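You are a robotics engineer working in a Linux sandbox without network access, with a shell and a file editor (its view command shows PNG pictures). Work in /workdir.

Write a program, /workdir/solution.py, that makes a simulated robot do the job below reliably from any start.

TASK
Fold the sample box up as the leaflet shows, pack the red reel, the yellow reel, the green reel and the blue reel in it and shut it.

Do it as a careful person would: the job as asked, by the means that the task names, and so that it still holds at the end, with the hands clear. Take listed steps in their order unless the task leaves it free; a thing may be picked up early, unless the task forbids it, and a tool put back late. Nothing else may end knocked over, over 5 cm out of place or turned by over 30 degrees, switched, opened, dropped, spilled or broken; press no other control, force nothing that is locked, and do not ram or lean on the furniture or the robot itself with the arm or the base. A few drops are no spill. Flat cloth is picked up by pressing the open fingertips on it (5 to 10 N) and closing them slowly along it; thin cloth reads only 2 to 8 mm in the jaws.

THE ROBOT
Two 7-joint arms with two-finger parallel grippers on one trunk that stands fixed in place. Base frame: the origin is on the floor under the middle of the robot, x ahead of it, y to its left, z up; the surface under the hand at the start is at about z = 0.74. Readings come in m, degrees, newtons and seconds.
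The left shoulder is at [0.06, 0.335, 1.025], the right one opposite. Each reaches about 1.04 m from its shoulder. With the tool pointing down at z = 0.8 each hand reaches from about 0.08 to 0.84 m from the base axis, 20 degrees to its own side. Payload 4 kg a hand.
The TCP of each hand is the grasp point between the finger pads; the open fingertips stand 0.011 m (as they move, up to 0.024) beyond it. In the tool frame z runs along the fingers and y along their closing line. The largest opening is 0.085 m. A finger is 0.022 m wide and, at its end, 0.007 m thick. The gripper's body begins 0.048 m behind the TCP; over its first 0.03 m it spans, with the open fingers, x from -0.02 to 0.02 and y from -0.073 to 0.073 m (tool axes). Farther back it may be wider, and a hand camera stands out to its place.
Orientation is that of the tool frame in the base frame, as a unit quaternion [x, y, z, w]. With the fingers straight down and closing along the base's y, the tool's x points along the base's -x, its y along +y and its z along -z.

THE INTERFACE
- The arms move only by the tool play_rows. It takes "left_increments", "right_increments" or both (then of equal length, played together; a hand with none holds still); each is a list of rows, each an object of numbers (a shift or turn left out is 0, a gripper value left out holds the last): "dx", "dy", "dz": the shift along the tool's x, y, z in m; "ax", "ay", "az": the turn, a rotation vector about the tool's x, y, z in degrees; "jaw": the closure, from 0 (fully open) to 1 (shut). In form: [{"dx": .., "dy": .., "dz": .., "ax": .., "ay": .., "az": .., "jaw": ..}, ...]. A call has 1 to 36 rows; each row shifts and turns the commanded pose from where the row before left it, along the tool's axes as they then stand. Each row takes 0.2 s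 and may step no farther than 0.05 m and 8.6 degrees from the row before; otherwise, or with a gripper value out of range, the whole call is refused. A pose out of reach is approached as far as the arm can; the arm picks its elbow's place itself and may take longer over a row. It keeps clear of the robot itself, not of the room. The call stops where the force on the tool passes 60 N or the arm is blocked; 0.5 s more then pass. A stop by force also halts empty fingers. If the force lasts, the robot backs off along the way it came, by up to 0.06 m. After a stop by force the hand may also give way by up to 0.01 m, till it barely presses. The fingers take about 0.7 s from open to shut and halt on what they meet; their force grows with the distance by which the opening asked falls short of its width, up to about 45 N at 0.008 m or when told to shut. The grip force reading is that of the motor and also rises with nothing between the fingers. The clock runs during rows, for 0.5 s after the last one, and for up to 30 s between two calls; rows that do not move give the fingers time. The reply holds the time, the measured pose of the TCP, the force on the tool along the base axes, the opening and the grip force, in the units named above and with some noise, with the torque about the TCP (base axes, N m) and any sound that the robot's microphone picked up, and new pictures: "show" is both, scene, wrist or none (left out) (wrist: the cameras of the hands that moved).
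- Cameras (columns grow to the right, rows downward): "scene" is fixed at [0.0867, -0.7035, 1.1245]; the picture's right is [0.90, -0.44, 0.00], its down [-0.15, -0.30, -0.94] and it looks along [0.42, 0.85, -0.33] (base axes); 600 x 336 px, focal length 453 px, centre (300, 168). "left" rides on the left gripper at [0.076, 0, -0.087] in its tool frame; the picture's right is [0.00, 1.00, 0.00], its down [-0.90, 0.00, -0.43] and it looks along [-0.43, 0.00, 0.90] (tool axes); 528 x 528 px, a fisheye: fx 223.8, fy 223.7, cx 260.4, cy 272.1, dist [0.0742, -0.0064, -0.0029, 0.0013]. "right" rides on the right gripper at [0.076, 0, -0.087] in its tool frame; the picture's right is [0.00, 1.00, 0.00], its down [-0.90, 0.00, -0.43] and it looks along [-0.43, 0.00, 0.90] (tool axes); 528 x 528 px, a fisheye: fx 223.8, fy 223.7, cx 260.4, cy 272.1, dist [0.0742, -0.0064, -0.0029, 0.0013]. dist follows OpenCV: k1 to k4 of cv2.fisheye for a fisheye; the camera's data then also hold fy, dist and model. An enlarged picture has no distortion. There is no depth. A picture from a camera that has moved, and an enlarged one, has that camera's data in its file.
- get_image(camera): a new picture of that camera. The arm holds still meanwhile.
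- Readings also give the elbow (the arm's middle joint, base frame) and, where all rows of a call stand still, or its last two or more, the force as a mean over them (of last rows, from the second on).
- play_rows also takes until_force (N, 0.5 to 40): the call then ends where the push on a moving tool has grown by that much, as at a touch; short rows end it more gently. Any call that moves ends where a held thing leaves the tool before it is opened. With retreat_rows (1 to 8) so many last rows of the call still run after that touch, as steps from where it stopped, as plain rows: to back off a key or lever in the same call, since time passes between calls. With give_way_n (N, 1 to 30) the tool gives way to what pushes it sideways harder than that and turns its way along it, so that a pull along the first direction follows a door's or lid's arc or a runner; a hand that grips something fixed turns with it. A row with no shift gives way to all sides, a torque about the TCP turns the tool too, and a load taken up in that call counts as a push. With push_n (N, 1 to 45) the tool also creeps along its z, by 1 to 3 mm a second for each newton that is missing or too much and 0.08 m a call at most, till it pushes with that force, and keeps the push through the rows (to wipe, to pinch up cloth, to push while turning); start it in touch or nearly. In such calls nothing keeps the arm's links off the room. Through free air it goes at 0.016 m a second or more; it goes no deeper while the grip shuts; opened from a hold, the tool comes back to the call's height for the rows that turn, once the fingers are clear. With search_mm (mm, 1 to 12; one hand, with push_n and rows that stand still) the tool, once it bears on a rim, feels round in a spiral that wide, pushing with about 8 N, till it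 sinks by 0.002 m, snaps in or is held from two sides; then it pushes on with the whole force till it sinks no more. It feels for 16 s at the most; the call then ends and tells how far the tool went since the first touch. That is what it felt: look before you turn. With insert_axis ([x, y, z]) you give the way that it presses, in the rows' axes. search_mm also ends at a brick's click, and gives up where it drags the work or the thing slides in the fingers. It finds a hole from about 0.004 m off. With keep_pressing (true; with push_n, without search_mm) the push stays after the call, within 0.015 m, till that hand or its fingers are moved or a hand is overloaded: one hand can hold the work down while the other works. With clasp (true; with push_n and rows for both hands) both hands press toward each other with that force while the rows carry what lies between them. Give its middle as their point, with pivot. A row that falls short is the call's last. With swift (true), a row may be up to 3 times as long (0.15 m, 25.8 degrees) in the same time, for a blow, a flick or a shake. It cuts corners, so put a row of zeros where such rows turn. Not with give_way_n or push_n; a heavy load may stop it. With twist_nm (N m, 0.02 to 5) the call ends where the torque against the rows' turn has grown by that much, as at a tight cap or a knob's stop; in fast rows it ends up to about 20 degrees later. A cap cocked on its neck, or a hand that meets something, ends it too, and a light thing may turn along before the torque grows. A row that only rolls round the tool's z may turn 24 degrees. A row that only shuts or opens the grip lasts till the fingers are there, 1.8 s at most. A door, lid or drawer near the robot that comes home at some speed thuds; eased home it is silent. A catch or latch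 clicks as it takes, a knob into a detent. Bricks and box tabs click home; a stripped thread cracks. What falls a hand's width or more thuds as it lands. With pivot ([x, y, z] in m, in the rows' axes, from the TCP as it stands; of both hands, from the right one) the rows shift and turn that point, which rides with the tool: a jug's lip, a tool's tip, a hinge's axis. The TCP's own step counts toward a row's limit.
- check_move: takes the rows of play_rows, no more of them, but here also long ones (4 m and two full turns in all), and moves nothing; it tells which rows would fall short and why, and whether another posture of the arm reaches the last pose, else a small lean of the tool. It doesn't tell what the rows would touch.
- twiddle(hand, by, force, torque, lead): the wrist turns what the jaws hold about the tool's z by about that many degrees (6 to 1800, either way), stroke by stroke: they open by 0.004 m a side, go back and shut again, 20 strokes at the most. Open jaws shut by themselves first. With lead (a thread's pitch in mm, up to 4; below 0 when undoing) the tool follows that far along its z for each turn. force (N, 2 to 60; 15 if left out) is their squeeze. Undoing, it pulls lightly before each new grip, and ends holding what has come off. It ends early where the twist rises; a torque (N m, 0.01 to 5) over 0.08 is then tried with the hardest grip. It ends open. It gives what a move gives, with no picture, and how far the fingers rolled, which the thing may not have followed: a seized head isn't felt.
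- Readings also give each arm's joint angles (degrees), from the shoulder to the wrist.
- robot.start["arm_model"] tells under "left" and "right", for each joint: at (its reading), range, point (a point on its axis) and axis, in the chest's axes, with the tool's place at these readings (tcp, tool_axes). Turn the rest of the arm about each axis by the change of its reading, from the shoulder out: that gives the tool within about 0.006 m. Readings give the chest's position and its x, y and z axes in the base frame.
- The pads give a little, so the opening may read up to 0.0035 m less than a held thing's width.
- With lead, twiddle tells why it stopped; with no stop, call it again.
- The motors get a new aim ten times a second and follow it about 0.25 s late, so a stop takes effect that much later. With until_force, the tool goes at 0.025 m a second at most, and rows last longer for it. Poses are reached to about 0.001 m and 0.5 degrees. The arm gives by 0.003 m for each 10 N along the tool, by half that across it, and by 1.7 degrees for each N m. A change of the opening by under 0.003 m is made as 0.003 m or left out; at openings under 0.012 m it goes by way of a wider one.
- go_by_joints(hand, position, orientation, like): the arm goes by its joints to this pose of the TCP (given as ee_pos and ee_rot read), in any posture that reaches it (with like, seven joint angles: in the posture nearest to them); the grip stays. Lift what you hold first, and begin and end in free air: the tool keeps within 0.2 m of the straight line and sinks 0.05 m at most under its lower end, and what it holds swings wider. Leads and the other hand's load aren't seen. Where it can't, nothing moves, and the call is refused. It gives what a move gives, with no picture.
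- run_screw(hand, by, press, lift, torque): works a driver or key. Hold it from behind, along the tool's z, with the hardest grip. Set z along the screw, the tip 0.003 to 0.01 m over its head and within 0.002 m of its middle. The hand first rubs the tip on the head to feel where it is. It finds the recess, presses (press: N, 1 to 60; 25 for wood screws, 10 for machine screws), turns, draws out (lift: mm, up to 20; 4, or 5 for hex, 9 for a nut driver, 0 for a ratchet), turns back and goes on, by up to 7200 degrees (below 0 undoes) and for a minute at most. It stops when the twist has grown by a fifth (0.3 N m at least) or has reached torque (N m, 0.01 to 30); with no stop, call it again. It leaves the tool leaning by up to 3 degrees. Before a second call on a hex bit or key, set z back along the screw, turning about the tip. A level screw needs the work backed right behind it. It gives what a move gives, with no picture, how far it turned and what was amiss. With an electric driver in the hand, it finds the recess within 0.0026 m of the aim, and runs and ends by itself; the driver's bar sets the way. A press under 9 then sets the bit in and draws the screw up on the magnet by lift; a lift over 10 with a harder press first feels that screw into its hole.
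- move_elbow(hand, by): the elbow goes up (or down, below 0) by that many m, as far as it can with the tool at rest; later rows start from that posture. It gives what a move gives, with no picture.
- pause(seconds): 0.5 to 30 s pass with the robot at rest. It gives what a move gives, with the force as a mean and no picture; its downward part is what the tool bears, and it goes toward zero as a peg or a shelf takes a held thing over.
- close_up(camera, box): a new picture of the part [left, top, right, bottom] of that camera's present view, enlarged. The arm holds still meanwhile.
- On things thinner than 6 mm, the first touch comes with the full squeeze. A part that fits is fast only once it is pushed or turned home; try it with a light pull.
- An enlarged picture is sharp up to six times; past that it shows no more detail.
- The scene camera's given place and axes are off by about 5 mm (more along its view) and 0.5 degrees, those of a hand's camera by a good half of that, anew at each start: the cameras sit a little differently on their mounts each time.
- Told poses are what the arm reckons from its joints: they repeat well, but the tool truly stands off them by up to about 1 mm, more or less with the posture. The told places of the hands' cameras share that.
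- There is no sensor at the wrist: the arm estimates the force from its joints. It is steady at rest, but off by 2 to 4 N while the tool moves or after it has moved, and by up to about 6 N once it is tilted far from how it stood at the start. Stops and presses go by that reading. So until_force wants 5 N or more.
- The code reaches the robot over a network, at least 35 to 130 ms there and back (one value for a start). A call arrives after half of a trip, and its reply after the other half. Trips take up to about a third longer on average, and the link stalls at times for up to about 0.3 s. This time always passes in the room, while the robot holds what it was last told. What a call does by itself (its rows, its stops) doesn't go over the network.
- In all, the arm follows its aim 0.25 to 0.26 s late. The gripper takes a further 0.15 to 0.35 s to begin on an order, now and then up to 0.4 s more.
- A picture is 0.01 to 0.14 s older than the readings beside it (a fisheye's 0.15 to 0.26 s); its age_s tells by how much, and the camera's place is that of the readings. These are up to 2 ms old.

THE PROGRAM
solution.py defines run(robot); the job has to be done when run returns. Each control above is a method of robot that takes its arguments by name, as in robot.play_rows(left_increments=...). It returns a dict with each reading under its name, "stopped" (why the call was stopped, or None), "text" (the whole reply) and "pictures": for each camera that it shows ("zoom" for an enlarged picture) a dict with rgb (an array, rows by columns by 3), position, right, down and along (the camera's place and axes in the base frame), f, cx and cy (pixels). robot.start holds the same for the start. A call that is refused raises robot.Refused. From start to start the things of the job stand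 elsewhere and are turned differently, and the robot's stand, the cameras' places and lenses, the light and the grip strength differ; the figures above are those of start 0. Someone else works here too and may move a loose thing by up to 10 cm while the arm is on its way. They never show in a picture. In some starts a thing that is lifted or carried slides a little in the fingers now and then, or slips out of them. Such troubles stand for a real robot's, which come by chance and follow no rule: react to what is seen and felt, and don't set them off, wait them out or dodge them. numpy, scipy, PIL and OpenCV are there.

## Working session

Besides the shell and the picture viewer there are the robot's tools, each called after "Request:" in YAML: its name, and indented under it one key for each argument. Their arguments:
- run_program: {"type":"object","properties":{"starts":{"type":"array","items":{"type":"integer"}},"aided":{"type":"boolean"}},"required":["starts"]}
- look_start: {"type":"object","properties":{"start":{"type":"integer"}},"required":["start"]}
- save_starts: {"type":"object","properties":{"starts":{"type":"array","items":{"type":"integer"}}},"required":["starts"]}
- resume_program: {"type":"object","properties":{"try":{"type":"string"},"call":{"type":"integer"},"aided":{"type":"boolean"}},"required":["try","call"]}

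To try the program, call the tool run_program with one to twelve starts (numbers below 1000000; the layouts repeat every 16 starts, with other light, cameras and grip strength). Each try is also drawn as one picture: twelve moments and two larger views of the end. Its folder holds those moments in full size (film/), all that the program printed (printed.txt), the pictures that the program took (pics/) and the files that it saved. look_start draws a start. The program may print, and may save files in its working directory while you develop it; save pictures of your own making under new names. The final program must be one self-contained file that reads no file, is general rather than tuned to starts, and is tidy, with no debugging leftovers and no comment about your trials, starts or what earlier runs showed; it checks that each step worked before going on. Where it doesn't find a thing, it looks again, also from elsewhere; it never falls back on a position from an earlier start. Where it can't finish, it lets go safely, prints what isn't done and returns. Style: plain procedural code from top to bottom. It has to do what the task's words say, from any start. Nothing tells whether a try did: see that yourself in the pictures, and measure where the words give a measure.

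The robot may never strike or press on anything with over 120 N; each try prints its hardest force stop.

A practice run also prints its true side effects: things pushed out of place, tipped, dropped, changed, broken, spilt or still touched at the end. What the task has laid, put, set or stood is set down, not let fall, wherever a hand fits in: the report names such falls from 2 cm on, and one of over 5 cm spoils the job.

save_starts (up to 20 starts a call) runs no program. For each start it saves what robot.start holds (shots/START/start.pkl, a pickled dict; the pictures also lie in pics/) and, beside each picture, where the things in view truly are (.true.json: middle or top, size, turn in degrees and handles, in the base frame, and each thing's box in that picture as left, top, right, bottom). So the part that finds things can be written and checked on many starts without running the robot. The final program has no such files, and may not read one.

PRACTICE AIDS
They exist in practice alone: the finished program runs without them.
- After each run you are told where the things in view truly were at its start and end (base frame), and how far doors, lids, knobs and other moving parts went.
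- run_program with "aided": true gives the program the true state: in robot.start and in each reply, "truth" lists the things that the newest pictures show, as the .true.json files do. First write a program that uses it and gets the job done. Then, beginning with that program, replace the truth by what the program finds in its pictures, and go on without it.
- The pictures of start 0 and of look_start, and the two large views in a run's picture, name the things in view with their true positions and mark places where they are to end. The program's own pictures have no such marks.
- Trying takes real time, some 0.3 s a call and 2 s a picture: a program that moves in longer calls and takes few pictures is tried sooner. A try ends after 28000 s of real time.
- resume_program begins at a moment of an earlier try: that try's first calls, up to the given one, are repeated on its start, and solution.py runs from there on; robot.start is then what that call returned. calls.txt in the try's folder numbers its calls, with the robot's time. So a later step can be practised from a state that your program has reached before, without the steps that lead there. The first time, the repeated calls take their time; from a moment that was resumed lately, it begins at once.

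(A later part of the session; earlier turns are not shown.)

```bash
cd /workdir && sed -n 480,960p solution.py
```

```text
    While calibrating, the cameras' mounts are fitted too.
    """
    guess = np.concatenate([S.box, S.mounts["left"], S.mounts["right"]])
    doubt = np.array([30, 30, 1, 10] + [2.5, 2.5, 3.5, 0.3, 0.3, 0.3] * 2)
    free = np.array([0, 1, 3, *range(4, 16 if calibrate else 4)])
    change = np.zeros(len(free))

    def unpack(change):
        values = guess.copy()
        values[free] += change
        return values[:4], {"left": values[4:10], "right": values[10:]}

    def misfits(change):
        box, mounts = unpack(change)
        parts = []
        for view, (points, seen, normals, _) in zip(views, matches):
            off = np.sum((project(view, to_base(points, box), mounts[view.hand]) - seen) * normals, axis=1)
            parts.append(off / (0.5 + 0.03 * points[:, 2]))
        return np.concatenate(parts)

    def cost(change):
        off = misfits(change)
        return np.append(np.sign(off) * np.sqrt(np.log1p((off / softness) ** 2)) * softness, change / doubt[free])

    for window in windows:
        matches, softness = [card_edges(view, window) for view in views], window / 2
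        change = least_squares(cost, change, diff_step=None, x_scale=doubt[free], max_nfev=25).x
        S.box, S.mounts = unpack(change)
    fitting = np.sum(np.abs(misfits(change)) < 3)
    return fitting / max(sum(match[3] for match in matches), 40)


def search_box(views, distance, turn):
    """Put the model where its shape best matches the brown of the views, within a distance and a turn."""
    step, size = 4, 100
    maps = []
    for view in views:
        pixels = project(view, table_grid(S.box[:3], (size + distance // step) * step, step))
        brown = np.interp(sample(view.warmth, pixels), [0.05, 0.14, 0.26, 0.34], [-1, 1, 1, 0])
        maps.append((brown * in_sight(view, pixels) * (sample(view.light, pixels) > 30)).astype(np.float32))
    faces = [folded(name, rim(name, 20)[0], S.angles) for name in PANELS]
    best = (-np.inf, S.box)
    for yaw in S.box[3] + np.arange(-turn, turn + 1, 2):
        score = 0
        for view, brown in zip(views, maps):
            eye = view.position - S.box[:3]
            shape = np.zeros((2 * size + 1,) * 2, np.float32)
            for face in faces:
                face = face @ rot(UP, yaw).T
                shadow = eye + (face - eye) * eye[2] / np.maximum(eye[2] - face[:, 2:], 30)
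                cv2.fillPoly(shape, [np.round(shadow[:, :2] / step + size).astype(np.int32)], 1)
            score = score + cv2.matchTemplate(brown, shape - cv2.blur(shape, (15, 15)), cv2.TM_CCORR)
        row, column = np.unravel_index(score.argmax(), score.shape)
        if score.max() > best[0]:
            shift = (np.array([column, row]) - distance // step) * step
            best = (score.max(), np.array([*(S.box[:2] + shift), S.box[2], yaw]))
    S.box = best[1]


def locate_box(views):
    """Follow the box in the views, and search for it unless it fits well where it was. Tells whether it was found."""
    before = S.box
    share = fit_box(views, (6, 3))
    if share < 0.9:
        followed, S.box = S.box, before
        search_box(views, 160, 40)
        searched = fit_box(views, (12, 6, 3))
        share, S.box = (searched, S.box) if searched > share + 0.05 else (share, followed)
    if share < 0.5:
        S.box = before
    return share >= 0.5


def crease_angle(view, name, candidates):
    """The angle of a crease at which the free edges that it carries lie on the sharpest lines of the view."""
    edges = {}
    for panel in ("far wing", "near wing", "flap") if name in ("back wall", "lid") else (name,):
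        _, crease, outward, _ = PANELS[panel]
        edge, _ = rim(panel, 2)
        edges[panel] = edge[(edge[:, :2] - crease) @ unit(outward) > 15] + UP * CARD / 2
    level = np.log(cv2.GaussianBlur(view.rgb.mean(axis=2), (0, 0), 0.7) + 10)
    sharpness = np.minimum(np.hypot(*np.gradient(level)) + 2.5 * np.hypot(*np.gradient(view.warmth)), 0.14)
    sharpness = cv2.GaussianBlur(sharpness * (view.warmth > 0.05), (0, 0), 1.0)

    def score(angle):
        points = np.concatenate([folded(panel, edge, {**S.angles, name: angle}) for panel, edge in edges.items()])
        return sample(sharpness, project(view, to_base(points))).mean()

    return float(max(candidates, key=score))


def choose_shape(view, shapes):
    """Of these sets of crease angles, take the one whose outline the view bears out best."""
    def merit(shape):
        S.angles.update(shape)
        points, seen, _, plain = card_edges(view, 3)
        off = np.linalg.norm(project(view, to_base(points)) - seen, axis=1)
        return np.sum(2 / (1 + (off / 2) ** 2)) - plain

    S.angles.update(max(shapes, key=merit))


def reel_match(points, below, height):
    """How well a patch has the shape of a reel, as seen from a height over the point below. Gives its middle too."""
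    away = points.mean(axis=0) - below
    axes, slant = rot(UP, bearing(away)), np.linalg.norm(away) / height
    along, across, _ = ((points - below) @ axes).T
    excess = np.ptp(along) - 2 * REEL_RADIUS
    misfit = np.hypot(np.ptp(across) - 2 * REEL_RADIUS, max(-excess, excess - REEL_HEIGHT * slant, 0))
    middle = below + axes @ [along.max() - REEL_RADIUS, across.min() + np.ptp(across) / 2, 0]
    return np.exp(-(misfit / 14) ** 2), slant, middle


def from_above(view, height):
    """The view laid out on a level plane at a height over the table."""
    below = np.append(view.position[:2], TABLE + height)
    grid = table_grid(below, 540, 1.5)
    pixels = project(view, grid).astype(np.float32)
    rgb = cv2.remap(view.rgb / np.float32(view.bright), pixels[..., 0], pixels[..., 1], cv2.INTER_LINEAR)
    hue, saturation, value = cv2.split(cv2.cvtColor(rgb, cv2.COLOR_RGB2HSV))
    return SimpleNamespace(below=below, grid=grid, hue=hue, saturation=saturation, value=value,
                           seen=in_sight(view, pixels))


def colour_patches(top, colour):
    """Masks of the larger patches that have a reel's colour."""
    pure, light = {"yellow": (0.58, 0.9), "red": (0.4, 0.4)}.get(colour, (0.3, 0.4))
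    mask = (np.abs((top.hue - REEL_HUES[colour] + 180) % 360 - 180) < 16) & top.seen
    mask &= (top.saturation > pure) & (top.value > light)
    mask = cv2.morphologyEx(mask.astype(np.uint8), cv2.MORPH_OPEN, np.ones((3, 3), np.uint8))
    contours = cv2.findContours(mask, cv2.RETR_EXTERNAL, cv2.CHAIN_APPROX_NONE)[0]
    return [cv2.fillConvexPoly(np.zeros_like(mask), cv2.convexHull(contour), 1) > 0
            for contour in contours if len(contour) >= 65]


def find_reels(views):
    """The middle of the top of each reel that lies in the views, by colour. It has a hole, and a label on one face."""
    reels, scores = {}, dict.fromkeys(REEL_HUES, 0.2)
    for view in views:
        top = from_above(view, REEL_HEIGHT + CARD / 2)
        smooth = cv2.GaussianBlur(top.value, (0, 0), 1.6)
        for colour in REEL_HUES:
            for patch in colour_patches(top, colour):
                match, slant, middle = reel_match(top.grid[patch], top.below, view.position[2] - top.below[2])
                near = np.linalg.norm(top.grid - middle, axis=2) < 16
                if match < 0.4 or not near.any():
                    continue
                hole = top.grid[near][smooth[near].argmin()]
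                ring = np.abs(np.linalg.norm(top.grid - hole, axis=2) - 11) < 1
                depth = 1 - smooth[near].min() / np.percentile(smooth[ring], 10)
                label = np.mean((top.saturation[patch] < 0.25) & (top.value[patch] > 0.9 * np.median(top.value[patch])))
                score = match + min(label * 10, 0.5) - 0.3 * slant
                if score > scores[colour] and depth > 0.27:
                    scores[colour], reels[colour] = score, hole
    return reels


def find_on_rim(view, colour):
    """Where a reel stands on its rim below the camera, and the direction along its faces; else None."""
    top = from_above(view, REEL_RADIUS + CARD)
    for patch in colour_patches(top, colour):
        (u, v), (length, width), yaw = cv2.minAreaRect(np.float32(to_box(top.grid[patch])[:, :2]))
        if length < width:
            length, width, yaw = width, length, yaw + 90
        if np.linalg.norm(to_box(top.below)[:2] - [u, v]) < 130 and 45 < length < 70 and 18 < width < 38:
            return u, v, yaw
    return None


def map_table(view, reels):
    """Mark on the map where the view shows bare table (smooth patches of its grey) or one of these reels."""
    level = np.log(cv2.GaussianBlur(view.rgb, (0, 0), 1.5) + 5)
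    red = level[..., 0] - level[..., 1]
    smooth = (np.hypot(*np.gradient(level[..., 1])) < 0.025) & (np.abs(red) < 0.07) & (view.light > 0.4 * view.bright)
    patches, count = ndimage.label(smooth)
    grey = np.abs(ndimage.mean(red, patches, range(count + 1))) < 0.028
    pixels = project(view, S.cells)
    S.bare = S.bare | in_sight(view, pixels) & (sample((smooth & grey[patches]) * 1.0, pixels) > 0.5)
    for reel in reels.values():
        behind = view.position + (reel - view.position) * (view.position[2] - TABLE) / (view.position[2] - reel[2])
        for middle in (reel, behind):
            S.bare |= np.linalg.norm((S.cells - middle)[..., :2], axis=2) < REEL_RADIUS + 8


def room_on_table():
    """How far each cell of the map is from whatever else stands on the table, or is unseen; below 0 within that."""
    u, v, _ = np.moveaxis(to_box(S.cells), -1, 0)
    taken = ~S.bare & ((np.abs(u) > 150) | (v < -140) | (v > 370))
    taken = ndimage.binary_opening(taken, np.ones((4, 4)))
    return (ndimage.distance_transform_edt(~taken) - ndimage.distance_transform_edt(taken)) * CELL


# ---------------------------------------------------------------- finding the box

def safe_height():
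    """How high the fingertips must be to pass over the box as it stands."""
    return max(100, 40 + max(folded(name, rim(name, 50)[0], S.angles)[:, 2].max() for name in PANELS))


def overview(yaws):
    """Views of both hands from high over the box, at each of these yaws."""
    views = []
    for yaw in yaws:
        travel(max(safe_height(), 170), left=(30, 200, yaw, OPEN), right=(30, -80, yaw, OPEN))
        views += [snap(hand) for hand in HANDS]
    return views


def survey(attempt):
    """Find the flat blank and the reels, and how the cameras sit on their mounts."""
    S.mounts = {hand: np.zeros(6) for hand in HANDS}
    pictures = {hand: S.robot.get_image(camera=hand)["pictures"][hand] for hand in HANDS}
    S.gains = {hand: colour_gains(pictures[hand]["rgb"]) for hand in HANDS}
    search_box([as_view(hand, pictures[hand]) for hand in HANDS], 280, 60 + 30 * attempt)
    views = overview((0, 180))
    search_box(views, 160, 20)
    S.surveyed = fit_box(views, (12, 6, 3), calibrate=True) > 0.7
    S.reels = find_reels(views)


def look(*hands):
    """Follow the box with these hands' cameras. Gives how far it was from where it was thought to be."""
    views, before = [snap(hand) for hand in hands], S.box
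    if not locate_box(views):
        raise Setback("the box was not seen")
    ends = [[0, 300, 0], [0, -150, 0]]
    return np.linalg.norm(to_base(ends, before) - to_base(ends), axis=1).max()


def view_from(u, v, yaw=0):
    """The left camera's view from over (u, v)."""
    u, v = [u, v] + 76 * unit(yaw)
    travel(safe_height() + 30, left=(u, v, yaw, OPEN), right=(60, min(v - 280, -200), None, OPEN))
    view = snap("left")
    return view


def inspect(v, names):
    """Look down on the box from over v, and measure the named creases. Gives the least of their angles."""
    view = view_from(0, v)
    for _ in range(2):
        for name in names:
            S.angles[name] = crease_angle(view, name, np.arange(-10, 120, 1.0))
        if not locate_box([view]):
            raise Setback("the box was not seen")
    return min(S.angles[name] for name in names)


def inspect_shape(u, v, yaw, shapes):
    """Look at the box from over (u, v), and tell by its outline which of the shapes it has."""
    view = view_from(u, v, yaw)
    for _ in range(2):
        choose_shape(view, shapes)
        if not locate_box([view]):
            raise Setback("the box was not seen")


# ---------------------------------------------------------------- folding

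def clear_of_reels(u, choices, room=50):
    """The first v among the choices with room from the reels' middles at u, else the roomiest."""
    reels = [to_box(reel)[:2] for reel in S.reels.values()]
    return max(choices, key=lambda v: min([np.hypot(u - reel[0], v - reel[1]) for reel in reels] + [room]))


def take_places(worker, work, grip, yaws, lean, toward, newtons=42, path=None):
    """One hand holds the box down at the grip; the worker waits over its work, and both check the place."""
    holder = other(worker)
    poses = {worker: path or [pose(*work, 0, yaws[0]), pose(*np.add(work, grip) / 2, 0, yaws[0])],
             holder: [pose(*grip, 0, yaws[1], lean * share, toward, OPEN) for share in (0.5, 1)]}
    travel(safe_height(), poses, **{worker: (*work, yaws[0], 0), holder: (*grip, yaws[1], OPEN)})
    if look(*HANDS) > 25:
        raise Setback("the box has moved")
    press(holder, *grip, yaws[1], lean, toward, newtons)


def crack(hand, crease, outward, length, yaw, bite=16, arc=(12, 24, 36, 48)):
    """Start a flat panel: push against its free edge and lift it by friction till the crease gives."""
    holder, held = other(hand), S.aim[other(hand)]
    against = flat(outward + S.box[3]) * 0.4 * bite

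    def push(places, shares):
        move(**{hand: stroke(crease, outward, yaw, places),
                holder: [shifted(held, against * share) for share in shares]})

    low = -1
    move(**{hand: stroke(crease, outward, yaw, [(length + 5, z) for z in (70, 8, 3, low)])})
    for share in (0.2, 0.6, 1):
        push([(length - bite * share, low)] * 2, [share] * 2)
        low -= np.clip(fingertips(hand)[2] + 0.5, 0, 2.5) * (share < 1)
    push([((length - bite) * c, (length - 0.6 * bite) * s + low * (1 - s)) for c, s in map(unit, arc)],
         [unit(angle)[0] for angle in arc])
    push([(length + 5, 0.7 * length * unit(arc[-1])[1])], [0])


def bend(hand, crease, outward, length, yaw, peak, tilt):
    """Push a started panel over to the peak angle and keep it there, so that the crease takes a set.

    The wrist tilts to the robot's right, where the arm would else be in the other's way.
    """
    radius, rise = 0.7 * length, 7 * unit(tilt)[1] * UP

    def push(places):
        move(**{hand: [shifted(leaned(goal, tilt, 270), rise) for goal in stroke(crease, outward, yaw, places)]})

    def on_face(angle):
        c, s = unit(angle)
        return radius * c + CARD / 2 * s, CARD / 2 * (1 - c) + radius * s

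    places = [(length + 5, 70)] if fingertips(hand)[2] > 70 else []
    places += [(length + 3, 0.5), (length - 1, 0.3), (length - 5, 0.3)]
    for angle in range(15, 91, 10):
        c, s = unit(angle)
        bite, drop = np.interp(angle, [15, 50, 80], [8, 6, 3]), np.interp(angle, [15, 50, 80], [7, 8, 14])
        places.append((length * c + 1.5 * s - bite, min(1.5 + length * s - 1.5 * c - drop, radius + 1.5)))
    places += [on_face(angle) for angle in np.linspace(95, peak, 6)]
    push(places + places[-1:])
    aimed = peak
    for _ in range(4):
        *place, z = fingertips(hand) - rise
        beyond = (np.array(place) - crease) @ unit(outward) - TIP
        reached = np.degrees(np.arctan2(z - CARD / 2, beyond) + CARD / 2 / radius)
        if reached > peak - 2.5:
            break
        aimed = min(aimed + peak - reached, peak + 30)
        push([on_face(aimed)] * 5)
    wait(9)
    push([on_face(angle) for angle in np.linspace(aimed, 70, 8)] + [(24, radius + 1.5), (24, 75)])


def fold_panel(name, hand, crease, yaw, peak):
    """Fold a side, a wing or the flap; it springs back to about 0.6 of the peak."""
    _, _, outward, outline = PANELS[name]
    length = np.max((np.array(outline) - crease) @ unit(outward))
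    if S.angles[name] < 20:
        crack(hand, crease, outward, length, yaw)
    bend(hand, crease, outward, length, yaw, peak, 12 if (name, hand) == ("near wing", "right") else 0)
    S.angles[name] = 0.6 * peak


def take_half(sign, work, grip, worker):
    """Take places for work on the far or near half. The hands swap if the usual one can't reach. Gives the worker."""
    def longest_stretch(worker):
        return max(stretch(worker, pose(*work, 0, 0)), stretch(other(worker), pose(*grip, 0, 0, 10, 90 + 90 * sign)))

    if longest_stretch(worker) > max(REACH, longest_stretch(other(worker))):
        worker = other(worker)
    take_places(worker, work, grip, (90 + 90 * sign, 90 - 90 * sign), 10, 90 + 90 * sign)
    return worker


def pull_nearer():
    """Slide a blank that lies out of reach toward the robot, by its far edge."""
    distance = min(stretch("right", pose(151, -30, 0, 0)) - REACH + 10, 70 - S.pulled)
    if distance < 15:
        return
    v = clear_of_reels(151, (75, 60, 45))
    travel(left=(100, v, 180, OPEN), right=(60, -220, None, OPEN))
    look(*HANDS)
    move(left=stroke((134, v), 0, 180, [(6, 60, 20), (6, 8, 20), (6, 0, 20), (0, 0, 20)], OPEN))
    S.pulled += distance
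    places = [(-distance, 0, 20), (8 - distance, 3, 20), (8 - distance, 60, 20)]
    move(step=8, left=stroke((134, v), 0, 180, places, OPEN))
    S.box = np.append(to_base([-distance, 0, 0]), S.box[3])


def fold_side(side, peak):
    sign = SIDES[side]
    choices = sorted((0, -18, 18, -35, 35), key=lambda v: max(stretch("right", pose(151 * sign, v, 0, 0)), REACH - 10))
    v = clear_of_reels(151 * sign, choices)
    hand = take_half(sign, (151 * sign, v), (-45 * sign, v), "right" if sign > 0 else "left")
    fold_panel(side + " side", hand, (86.5 * sign, v), 90 + 90 * sign, peak)


def swing_ear(hand, sign, end, peak):
    """Push an ear round its upright crease to the peak angle and keep it there."""
    def on_face(angle, z=14):
        c, s = unit(angle)
        corner = [np.interp(angle, [0, 90], [94, 87.5]), 88.4]
        u, v = corner + 36 * np.array([-s, c]) + np.array([c, s]) * (CARD / 2 + TIP * abs(c) + 9.5 * abs(s))
        return pose(sign * u, ENDS[end] * v, z, 90 + 90 * sign)

    move(**{hand: [on_face(-55, 80), on_face(-55)] + [on_face(angle) for angle in (*np.linspace(-40, peak, 16), peak)]})
    wait(10)
    move(**{hand: [on_face(angle) for angle in np.linspace(peak, 70, 6)] + [on_face(70, 80)]})


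def fold_ear(side, end, peak):
    """Fold an ear in; that leans its side outward, so after the second ear the side is pressed upright again."""
    sign = SIDES[side]
    usual = "left" if end == "back" else "right"
    hand = take_half(sign, (131 * sign, 102 * ENDS[end]), (-45 * sign, 0), usual)
    swing_ear(hand, sign, end, peak)
    S.angles[f"{side} {end} ear"] = 90
    if min(S.angles[f"{side} {end} ear"] for end in ENDS) > 45:
        crease, outward, yaw = (86.5 * sign, 0), 90 - 90 * sign, 90 + 90 * sign
        move(**{hand: stroke(crease, outward, yaw, [(14, 80), (14, 38), (-1, 38), (-1, 38)])})
        wait(8)
        move(**{hand: stroke(crease, outward, yaw, [(5, 38), (14, 38), (14, 80)])})


def fold_sides(attempt):
    if max(S.angles.values()) < 20:
        pull_nearer()
    for side in SIDES:
        if S.angles[side + " side"] < 84:
            fold_side(side, 151 + attempt)


def sides_are_up():
    return inspect(0, ["far side", "near side"]) >= 84


def fold_ears(attempt):
    for side, end in (("near", "back"), ("far", "back"), ("near", "front"), ("far", "front")):
        if S.angles[f"{side} {end} ear"] < 75:
            fold_ear(side, end, 149 + 4 * attempt)


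def ears_are_in():
    return inspect(0, ["far side", "near side"] + [f"{side} {end} ear" for side in SIDES for end in ENDS]) >= 75


def fold_front_wall(attempt):
    """Raise the front wall, roll its inner wall over the ears and push its tabs home."""
    crease, length = (0, -91.5), 101.5
    take_places("right", (0, -209), (0, 45), (-90, 270), 25, 90, 44)
    crack("right", crease, 270, length, -90, bite=13, arc=(7, 14, 21))
    places = [(length + 4, 0.5), (length - 5, 0.3)]
    places += [((length - 5) * c + 1.5 * s, (length - 3) * s - 7) for c, s in map(unit, range(15, 86, 10))]
    move(right=stroke(crease, 270, -90, places))
    places = [(-3.5 - 38 * s + 1.5 * c, 51 + 38 * c + 1.5 * s) for c, s in map(unit, (10, 20, 30, 40, 50, 60, 70, 78))]
    move(right=stroke(crease, 270, -90, places))

    anchor, S.clicks = fingertips("left"), 0

    def inside(*places):
        """Move the right fingertips, while the left hand pulls back what the box has given."""
        given = (fingertips("left") - anchor)[1]
        back = (np.clip(given, -1.5, 1.5) - given) * flat(90 + S.box[3])
        move(right=stroke((0, 0), 90, -90, places), left=[shifted(S.aim["left"], back)] * len(places))
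        S.clicks += S.reply["text"].count("click")

    for angle, radius in ((0, 21), (15, 23), (30, 26), (45, 32), (55, 40)):
        c, s = unit(angle)
        inside((-85 + radius * c - 0.5 * s, 50 - radius * s - 1.5 * c))
    inside((-61, 10), (-61, 3))
    for place in ((-70, 3.3), (-76, 3.5), (-80, 4.5), (-84, 6, -2), (-88, 8.5, -5), (-92, 11, -8)):
        inside(place)
    for further in (0, 2, 4, 6):
        for v, z in ((-95, 13), (-91, 13), (-91, 5)):
            inside((v - further, z, -8))
        inside(*[(-86, 6, -8)] * 4)
        if S.clicks >= 2:
            break
    inside((-82, 6, -8))
    inside((-76, 6), (-70, 8))
    inside((-70, 65), (-99, 65), (-99, 54))
    inside((-99, 48), (-99, 44), (-99, 40), (-99, 37))
    wait(15)
    inside((-99, 46), (-99, 50), (-99, 54), (-99, 80))


def front_wall_is_locked():
    names = ("front wall", "wall top", "inner wall")
    shapes = [(90, 90, 90), (80, 75, 95), (65, 65, 75), (51, 54, 63), (37, 12, 10), (15, 12, 10), (2, 6, 6)]
    inspect_shape(0, 0, 0, [dict(zip(names, shape)) for shape in shapes])
    return S.angles["front wall"] == 90


def pull_lid_in():
    """Slide the tray along its length till the lid is within the reach of both hands and well on the table."""
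    for distance in range(0, 81, 10):
        reached = stretch("right", pose(50, 240 - distance, 0, 0)) < REACH
        reached &= stretch("left", pose(0, 364 - distance, 0, 0)) > CRAMPED
        if reached and to_base([-40, 195 - distance, 0])[0] > S.box[0] - 110:
            break
    if distance == 0:
        return
    travel(left=(0, 240, None, OPEN), right=(0, -50, -90, 0))
    look("right")
```

```bash
cd /workdir && sed -n 960,1416p solution.py
```

```text
    look("right")
    move(right=[pose(0, -55, 70, -90), pose(0, -55, 22, -90), pose(0, -70, 22, -90)])
    move(step=10, right=[pose(0, v - distance, z, -90) for v, z in ((-74, 22), (-64, 22), (-60, 70))])
    S.box = np.append(to_base([0, -distance, 0]), S.box[3])


def fold_wing(side, peak):
    sign = SIDES[side]
    v = clear_of_reels(140 * sign, (205, 220, 235, 250))
    hand = take_half(sign, (140 * sign, v), (-50 * sign, v), "left" if sign > 0 else "right")
    fold_panel(side + " wing", hand, (82 * sign, v), 90 + 90 * sign, peak)


def fold_flap(peak):
    u = np.clip(CRAMPED + 10 - stretch("left", pose(0, 364, 0, 0)), 0, 20)
    take_places("left", (u, 371), (u, 205), (270, 90), 14, 270)
    fold_panel("flap", "left", (u, 312.6), 270, peak)


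def fold_lid_parts(attempt):
    """The wings must lean inward to enter the box; the flap must spring outward to hold the lid shut."""
    if attempt == 0:
        pull_lid_in()
    for side in SIDES:
        if S.angles[side + " wing"] < 90:
            fold_wing(side, 160 + 2 * attempt)
    if S.angles["flap"] < 62:
        fold_flap(127)


def lid_parts_are_up():
    inspect(250, ["far wing", "near wing", "flap"])
    return min(S.angles["far wing"], S.angles["near wing"]) >= 90 and S.angles["flap"] >= 62


def astride_wing(sign, angle, width, back=0):
    """The left hand's pose astride a wing, with the back wall at an angle."""
    axes = rot(flat(S.box[3]), angle) @ rot(flat(S.box[3] + 90), -6 * sign) @ pose(0, 0, 0, 90, 30, 90)[1]
    return to_base(folded("back wall", [79 * sign, 220, 32], {"back wall": angle})) - axes[:, 2] * back, axes, width


def behind_lid(angle, gap=0):
    """The left hand's pose behind the flap's crease, with the back wall at an angle and the lid in line with it."""
    _, v, z = folded("back wall", [0, 312.6, 0], {"back wall": angle})
    return stroke((0, 0), 90, 180, [(v + gap, z - 13)])[0]


def lift_lid(sign):
    """Pinch a wing and lift the lid by it. A push would start the lid's own crease instead of the back wall's."""
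    move(left=[astride_wing(sign, 0, 40, back) for back in (70, 30, 0, 0)])
    move(left=[astride_wing(sign, 0, 0)])
    if not 1 < measured("left")[2] < 6:
        raise Setback("the wing is not in the fingers")
    move(left=[astride_wing(sign, angle, 0) for angle in (3, 7, 12, 18, 25, 32, 39, 46, 53, 60, 60)])
    wait(10)
    move(left=[astride_wing(sign, angle, 0) for angle in (53, 46, 39, 32)])
    move(left=[astride_wing(sign, 32, 30)] * 4 + [astride_wing(sign, 32, 30, 70)])
    S.angles["back wall"] = 20


def fold_back_wall(attempt):
    sign = 1 if stretch("left", astride_wing(1, 60, 0)) < REACH else -1
    grip, yaw = (-35 * sign, 0), 90 - 90 * sign
    if S.angles["back wall"] < 12:
        take_places("left", (79 * sign, 220), grip, (90, yaw), 10, yaw + 180, 35,
                    [astride_wing(sign, angle, 0) for angle in (0, 20, 40, 60)])
        lift_lid(sign)
        if inspect(180, ["back wall"]) < 12:
            raise Setback("the back wall has not started")
    angles = np.linspace(S.angles["back wall"] - 5, 91, 12)
    take_places("left", (0, 350), grip, (180, yaw), 10, yaw + 180, 35, [behind_lid(angle) for angle in angles[::2]])
    move(left=[behind_lid(angles[0], 25)] + [behind_lid(angle) for angle in angles])
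    wait(10)
    move(left=[behind_lid(angle) for angle in np.linspace(91, 30, 9)] + [behind_lid(30, 25)])
    S.angles["back wall"] = 38


def back_wall_is_up():
    """Nothing holds the back wall till the lid is shut, so it sinks back to less than half way."""
    return inspect(180, ["back wall"]) >= 29


# ---------------------------------------------------------------- packing

def note_reels(hands):
    """Look with these hands' cameras, and note the reels and the bare table. Gives the views and those reels."""
    views = [snap(hand) for hand in hands]
    found = find_reels(views)
    for view in views:
        map_table(view, found)
    return views, found


def lay_flat(colour, u, v, yaw):
    """Take a reel that stands on its rim by its faces, and tip it over beside the box."""
    yaw = 140 + (yaw - 140) % 180
    travel(safe_height(), left=(0, 300, 0, OPEN), right=(u, v, yaw, OPEN))
    view = snap("right")
    u, v, _ = find_on_rim(view, colour) or (u, v, yaw)
    move(right=[pose(u, v, 70, yaw, width=38)] * 3)
    move(step=5, touch=10, right=[pose(u, v, 30, yaw, width=38)] * 2)
    move(right=[shifted(S.aim["right"], 0, 10)])
    if abs(measured("right")[2] - REEL_HEIGHT) > 5:
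        raise Setback("the reel is not in the fingers")
    free = clear_of_reels(135, (0, -30, 30, -60, 60, -90), 72)
    move(step=25, carrying=True, right=[pose(u, v, 90, yaw, width=10), pose(135, free, 90, 180, width=10),
                                        pose(135, free, 50, 180, 35, 270, 10)])
    move(step=5, touch=8, right=[shifted(S.aim["right"], -25 * UP)] * 2)
    move(right=[shifted(S.aim["right"], 0, 36)])
    move(step=10, right=[shifted(S.aim["right"], -70 * S.aim["right"][1][:, 2])])


def check_fallen(colour):
    """A reel that fell on the box's side may have landed on its rim; look straight down for it."""
    for u, v in ((40, 0), (130, 0), (-40, 0), (150, -130), (150, 130)):
        standing = find_on_rim(view_from(u, v, 180), colour)
        if standing:
            lay_flat(colour, *standing)
            return


def look_for_reel(colour):
    """Look over the table, from one place after another, till the reel is seen."""
    for u, yaw, lean in ((110, 180, 20), (100, 180, 0), (0, 0, 0), (LANE, 140, 20), (-60, 180, 0)):
        height = max(safe_height(), 200)
        travel(height, left=(u, 190, yaw, OPEN), right=(u, -110, -yaw, OPEN))
        move(**{hand: [leaned(S.aim[hand], lean, 180)] * 3 for hand in HANDS})
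        views, found = note_reels(HANDS)
        locate_box(views)
        S.reels.update(found)
        if colour in found:
            return
    raise Unfinished(f"the {colour} reel was not found")


def reel_place(colour):
    """Where the reel's underside is, in the box frame."""
    u, v, _ = to_box(S.reels[colour])
    return u, v, CARD * (max(abs(u), abs(v)) < 85)


def is_inside(colour):
    return colour in S.reels and np.abs(reel_place(colour)[:2]).max() < 63


def places_taken(colour):
    """Where the other reels lie in the box, or are to lie."""
    return np.array([reel_place(name)[:2] if is_inside(name) else spot for name, spot in REEL_SPOTS.items()
                     if name != colour])


def is_packed(colour):
    """The reel was set down in the box, not dropped there, and leaves room for those to come."""
    spots = [spot for name, spot in REEL_SPOTS.items() if not is_inside(name)]
    return (is_inside(colour) and colour != S.carried
            and all(np.linalg.norm(np.subtract(reel_place(colour)[:2], spot)) > 52 for spot in spots))


def obstacles(colour):
    """Points on the raised parts of the box and on the other reels."""
    points = [to_base(folded(name, rim(name, 8)[0], S.angles)) for name in PANELS]
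    points += [[reel + REEL_RADIUS * flat(angle) for angle in range(0, 360, 15)]
               for name, reel in S.reels.items() if name != colour]
    points = np.vstack(points)
    return points[points[:, 2] > TABLE + 10]


def hand_parts(width):
    """Boxes round half of a hand, by their corners: toward the camera, along the closing line, back from the tips."""
    finger = (-TIP, width / 2, 0), (TIP, width / 2 + 11, 38)
    knuckle = (-20, 0, 38), (20, width / 2 + 14, 50)
    links = (-20, 0, 50), (20, width / 2 + 31, 90)
    body = (-62, 0, 90), (100, 45, 220)
    return np.array([finger, knuckle, links, body])


def crowding(goal, points):
    """By how much the hand lacks a safe gap to the points, on its way straight down to this pose."""
    tcp, axes, width = goal
    local = (points - tcp - np.array([0, 15, 30, 50, 75, 100, 130])[:, None, None] * UP) @ axes
    local = np.stack([local[..., 0], np.abs(local[..., 1]), finger_length(width) - local[..., 2]], -1)
    return max(5 - min(np.maximum(low - local, local - high).max(axis=-1).min() for low, high in hand_parts(width)), 0)


def trespass(goal, room):
    """By how much the hand lacks a safe gap to what else stands on the table. Its high body may jut over a little."""
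    tcp, axes, width = goal
    shares = np.mgrid[0:1:3j, 0:1:2j, 0:1:2j].reshape(3, -1).T
    local = np.array([low + (high - low) * shares for low, high in hand_parts(width)])
    points = tcp + (np.hstack([local * [1, 1, -1], local * [1, -1, -1]]) + finger_length(width) * UP) @ axes.T
    gaps = sample(room, (points - S.cells[0, 0])[..., :2] / CELL).min(axis=1)
    return max(10 - gaps[:-1].min(), 0) + max(-12 - gaps[-1], 0) / 3


def facing(hand, u, v):
    """The yaw at (u, v) with the camera on the side away from the hand's shoulder."""
    return bearing(to_box(S.shoulders[hand]) - [u, v, 0])


def at_reel(u, v, z, yaw, lean, width=2 * REEL_RADIUS):
    """The pose with the fingers round a reel whose underside is at z, leaning away from the hand's camera."""
    return pose(u, v, z + 3 + TIP * abs(unit(lean)[1]), yaw, lean, yaw, width)


def choose_grasp(hand, colour):
    """The yaw and the lean that reach the reel with room to spare, and the gate: where to leave the lane for it."""
    (u, v, z), points, room = reel_place(colour), obstacles(colour), room_on_table()
    gates = [(min(u, LANE), v + max(u - LANE, 0) * slope) for slope in (0, -0.3, 0.3, -0.6, 0.6)]

    def way_cost(yaw, lean, gate):
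        way = np.linspace((u, v, lean), (*gate, 0), 5)
        return (2 * max(trespass(at_reel(u, v, z, yaw, lean, ROUND_REEL), room) for u, v, lean in way)
                + 0.05 * abs(gate[1] - v))

    def cost(grasp):
        goal = at_reel(u, v, z, *grasp, ROUND_REEL)
        too_far = max(stretch(hand, shifted(goal, 75 * UP)) - REACH - 10, 0)
        return (3 * crowding(goal, points) + too_far + min(way_cost(*grasp, gate) for gate in gates)
                + 0.05 * abs(grasp[0] - usual) + 0.2 * abs(grasp[1]))

    usual = facing(hand, u, v)
    grasp = min(((usual + turn, lean) for turn in range(-90, 91, 15) for lean in range(-15, 41, 5)), key=cost)
    return *grasp, min(gates, key=lambda gate: way_cost(*grasp, gate))


def choose_place(hand, colour):
    """The place near the reel's spot, and the yaw, that leave room for the reel and the fingers."""
    spot, taken, points = REEL_SPOTS[colour], places_taken(colour), obstacles(colour)
    usual = (*spot, facing(hand, 0, 0))

    def cost(place):
        u, v, yaw = place
        overlap = max(2 * REEL_RADIUS + 6 - np.linalg.norm(taken - [u, v], axis=1).min(), 0)
        tight = crowding(at_reel(u, v, CARD, yaw, 0, ROUND_REEL - 4), points)
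        return 3 * (overlap + tight) + np.abs(np.subtract(place, usual)) @ [0.3, 0.3, 0.03]

    shifts = range(-15, 16, 5)
    place = min(((spot[0] + du, spot[1] + dv, usual[2] + turn) for du in shifts for dv in shifts
                 for turn in range(-75, 76, 15)), key=cost)
    return place


def holds_reel(hand):
    return S.aim[hand][2] == ON_REEL and abs(measured(hand)[2] - 2 * REEL_RADIUS) < 5


def check_hold(hand):
    if not holds_reel(hand):
        raise Setback("the reel is not in the fingers")


def pick_reel(hand, colour, yaw, lean, gate):
    """Come down on the reel from over the gate, looking on the way, and take it."""
    u, v, z = reel_place(colour)
    travel(safe_height(), {hand: [at_reel(u, v, z, yaw, lean)]},
           **{hand: (*gate, yaw, ROUND_REEL), other(hand): (0, 300 if hand == "right" else -280, 0, OPEN)})
    for height in (75, 28):
        move(**{hand: [at_reel(u, v, z + height, yaw, lean, ROUND_REEL)] * 3})
        _, found = note_reels([hand])
        if colour not in found or np.linalg.norm(found[colour] - S.reels[colour]) > 15:
            move(**{hand: [at_reel(u, v, z + 75, yaw, lean, ROUND_REEL), at_reel(*gate, safe_height(), yaw, lean / 2)]})
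            raise Setback(f"the {colour} reel is not where it was")
        S.reels[colour] = found[colour]
        u, v, z = reel_place(colour)
    grip = at_reel(u, v, z, yaw, lean)
    move(step=5, touch=10, **{hand: [shifted(grip, height * UP, ROUND_REEL) for height in (25, 0, 0)]})
    if np.linalg.norm(measured(hand)[0] - grip[0]) > 6:
        raise Setback("a finger came down on something")
    move(**{hand: [shifted(S.aim[hand], 0, ON_REEL)]})
    check_hold(hand)


def carry(hand, tilt, stops):
    """Carry a reel that was picked with a lean through stops of (u, v, clear height, yaw), as upright as can be."""
    poses = []
    for u, v, z, yaw in stops:
        lean = next((lean for lean in range(40) if stretch(hand, at_reel(u, v, z, yaw, lean)) < REACH + 10), 40)
        droop = (REEL_RADIUS + TIP) * abs(unit(tilt - lean)[1])
        poses.append(shifted(at_reel(u, v, z + droop, yaw, lean), 0, ON_REEL))
    move(step=25, carrying=True, **{hand: poses})
    check_hold(hand)


def pack_reel(colour):
    """Carry the reel low, round the raised lid and over the side, and set it down on the floor of the box."""
    hand = min(HANDS, key=lambda hand: stretch(hand, pose(*reel_place(colour), 0)))
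    yaw, lean, gate = choose_grasp(hand, colour)
    S.carried = None
    pick_reel(hand, colour, yaw, lean, gate)
    S.carried = colour
    u, v, inside = reel_place(colour)
    del S.reels[colour]
    move(step=10, carrying=True, **{hand: [shifted(S.aim[hand], 32 * UP)]})
    if not inside:
        sign, entry = np.copysign(1, u), REEL_SPOTS[colour][1]
        carry(hand, lean, [(sign * LANE, gate[1], 32, yaw)]
              + [(sign * LANE, v, 32, facing(hand, sign * LANE, v)) for v in (gate[1], entry)])
        look(*HANDS)
        carry(hand, lean, [(sign * u, entry, z, facing(hand, sign * u, entry))
                           for u, z in ((135, 61), (48, 61), (32, 35))])
    u, v, yaw = choose_place(hand, colour)
    carry(hand, lean, [(u, v, 35, yaw)] * 2)
    drop = fingertips(hand)[2] - CARD - 2
    move(step=5, carrying=True, touch=12, **{hand: [shifted(S.aim[hand], -drop * UP)] * 2})
    check_hold(hand)
    S.carried = None
    move(**{hand: [shifted(S.aim[hand], 0, ROUND_REEL - 4)]})
    move(step=25, **{hand: [shifted(S.aim[hand], 50 * UP)] + [shifted(S.aim[hand], 110 * UP, OPEN)] * 3})
    views, found = note_reels([hand])
    locate_box(views)
    S.reels.update(found)
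    if not is_packed(colour):
        raise Setback(f"the {colour} reel is not seen in its place")


def pack_reels(attempt):
    S.reels = {colour: S.reels[colour] for colour in REEL_SPOTS if is_inside(colour)}
    for colour in REEL_SPOTS:
        if colour == S.carried:
            check_fallen(colour)
        if colour not in S.reels or colour == S.carried:
            look_for_reel(colour)
        if not is_packed(colour):
            pack_reel(colour)


def reels_are_packed():
    view = view_from(0, 0)
    if not locate_box([view]):
        raise Setback("the box was not seen")
    S.reels = find_reels([view])
    return all(is_packed(colour) for colour in REEL_SPOTS)


# ---------------------------------------------------------------- shutting

def on_lid(angle):
    """The left hand's pose on the outside of the lid, with the back wall up and the lid at an angle."""
    _, v, z = folded("lid", [0, 139.7 + np.interp(angle, [10, 50], [157, 115]), 0], {"back wall": 90, "lid": angle})
    return stroke((0, 0), 90, 180, [(v, z)])[0]


def at_front(*places):
    """The right hand's poses, leaning out, with its fingertips' inner edge at (v, z)."""
    return stroke((0, 0), 270, 90, [(-v, z, -25) for v, z in places], 70)


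def lower_lid():
    """Pin the front wall, push the back wall up again and bring the lid down till the wings have entered."""
    angles = np.linspace(S.angles["back wall"] - 5, 89, 9)
    press("right", 0, -97, 90, 25, 270, 16, level=47, width=70)
    move(left=[behind_lid(angles[0], 25)] + [behind_lid(angle) for angle in angles])
    move(left=[on_lid(angle) for angle in (10, 20, 30, 38, 45, 55)])
    S.angles.update({"back wall": 88, "lid": 55})
    let_up()


def tuck_flap():
    """Push the flap's edge in behind the front wall as the lid comes down."""
    move(right=at_front((-118, 66)))
    move(left=[on_lid(angle) for angle in (S.angles["lid"] - 5, 65, 73)])
    move(right=at_front((-105, 60), (-97, 57), (-90, 55), (-84, 54.5), (-79, 54.5), (-75, 54.5)))
    move(left=[on_lid(angle) for angle in (76, 79, 82)])
    move(right=at_front((-90, 58), (-110, 80), (-160, 130)))


def shut_lid(attempt):
    started = S.angles["lid"] > 40
    work = {"left": [on_lid(angle) for angle in (10, 50, 90)],
            "right": at_front((-86, 55)) + [pose(0, -97, 55, 90, 12, 270)]}
    travel(safe_height(), work, left=(0, 100 if started else 340, 180, 0), right=(0, -190 if started else -60, 90, 70))
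    if look(*HANDS) > 25:
        raise Setback("the box has moved")
    if not started:
        lower_lid()
    if S.angles["lid"] < 80:
        tuck_flap()
    move(left=[on_lid(angle) for angle in (82, 85, 88, 90, 92, 94, 96)])
    wait(10)
    move(step=5, left=[shifted(S.aim["left"], 25 * UP)])
    S.angles.update({"back wall": 88, "lid": 70, "flap": 85})


def lid_is_shut():
    shapes = [{"back wall": 88, "lid": angle} for angle in range(92, 30, -4)]
    inspect_shape(-80, -20, 90, shapes + [{"back wall": angle, "lid": 0} for angle in range(25, 90, 5)])
    return S.angles["lid"] >= 88


# ---------------------------------------------------------------- the job

def let_go():
    """Set down or release whatever is in the fingers, and draw the hands back, up and apart."""
    for hand in list(S.pressing):
        try_move(step=10, **{hand: [S.pressing.pop(hand)]})
    for hand in filter(holds_reel, HANDS):
        try_move(step=5, touch=8, **{hand: [shifted(S.aim[hand], -fingertips(hand)[2] * UP)]})
    try_move(**{hand: [shifted(S.aim[hand], 0, np.clip(measured(hand)[2] + 12, 15, OPEN))] * 4 for hand in HANDS})
    lacks = {hand: max(safe_height() - fingertips(hand)[2], 0) for hand in HANDS}
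    try_move(**{hand: [shifted(S.aim[hand], -S.aim[hand][1][:, 2] * min(lacks[hand], 60))] for hand in HANDS})
    apart = max(APART - (S.aim["left"][0] - S.aim["right"][0])[1], 0) / 2 * flat(90)
    try_move(**{hand: [upright(hand, safe_height()), shifted(upright(hand, safe_height()), sign * apart)]
                for hand, sign in zip(HANDS, (1, -1))})


def recover():
    """After a setback: let go and find the box anew."""
    for yaw in (0, 180, 90, 0):
        let_go()
        try:
            if not S.surveyed or locate_box(overview((yaw,))):
                return
        except Setback as trouble:
            print("setback:", trouble)
    raise Unfinished("the box was lost from sight")


def persist(act, check, tries):
    """Do a step, again if need be, till its check is passed."""
    for attempt in range(tries + 1):
        try:
            if attempt and check():
                return
            if attempt < tries:
                act(attempt)
        except Setback as trouble:
            print("setback:", trouble)
            recover()
    raise Unfinished("a step kept failing")


def run(robot):
    S.robot, S.reply = robot, robot.start
    S.aim = {hand: (*measured(hand)[:2], OPEN) for hand in HANDS}
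    chest, chest_axes = np.array(robot.start["chest position"]), np.array(robot.start["chest axes"])
    S.shoulders = {hand: 1000 * (chest + robot.start["arm_model"][hand]["point"][1] @ chest_axes) for hand in HANDS}
    S.box = np.array([450.0, 0.0, TABLE, 0.0])
    S.angles = dict.fromkeys(PANELS, 0.0)
    S.cells = table_grid(np.array([600, 0, TABLE]), 600, CELL)
    S.bare = np.zeros(S.cells.shape[:2], bool)
    S.pressing, S.surveyed, S.pulled, S.carried = {}, False, 0, None
    steps = [("find the blank", survey, lambda: S.surveyed, 4),
             ("fold the sides up", fold_sides, sides_are_up, 6),
             ("fold the ears in", fold_ears, ears_are_in, 5),
             ("lock the front wall", fold_front_wall, front_wall_is_locked, 5),
             ("fold the lid's wings and flap", fold_lid_parts, lid_parts_are_up, 6),
             ("raise the back wall", fold_back_wall, back_wall_is_up, 4),
             ("pack the reels", pack_reels, reels_are_packed, 12),
             ("shut the lid", shut_lid, lid_is_shut, 5)]
    try:
        while steps:
            persist(*steps[0][1:])
            steps.pop(0)
        print("The box is folded, packed and shut.")
    except Unfinished as reason:
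        print(f"Stopped: {reason}. Not done: " + "; ".join(step[0] for step in steps))
        let_go()
```

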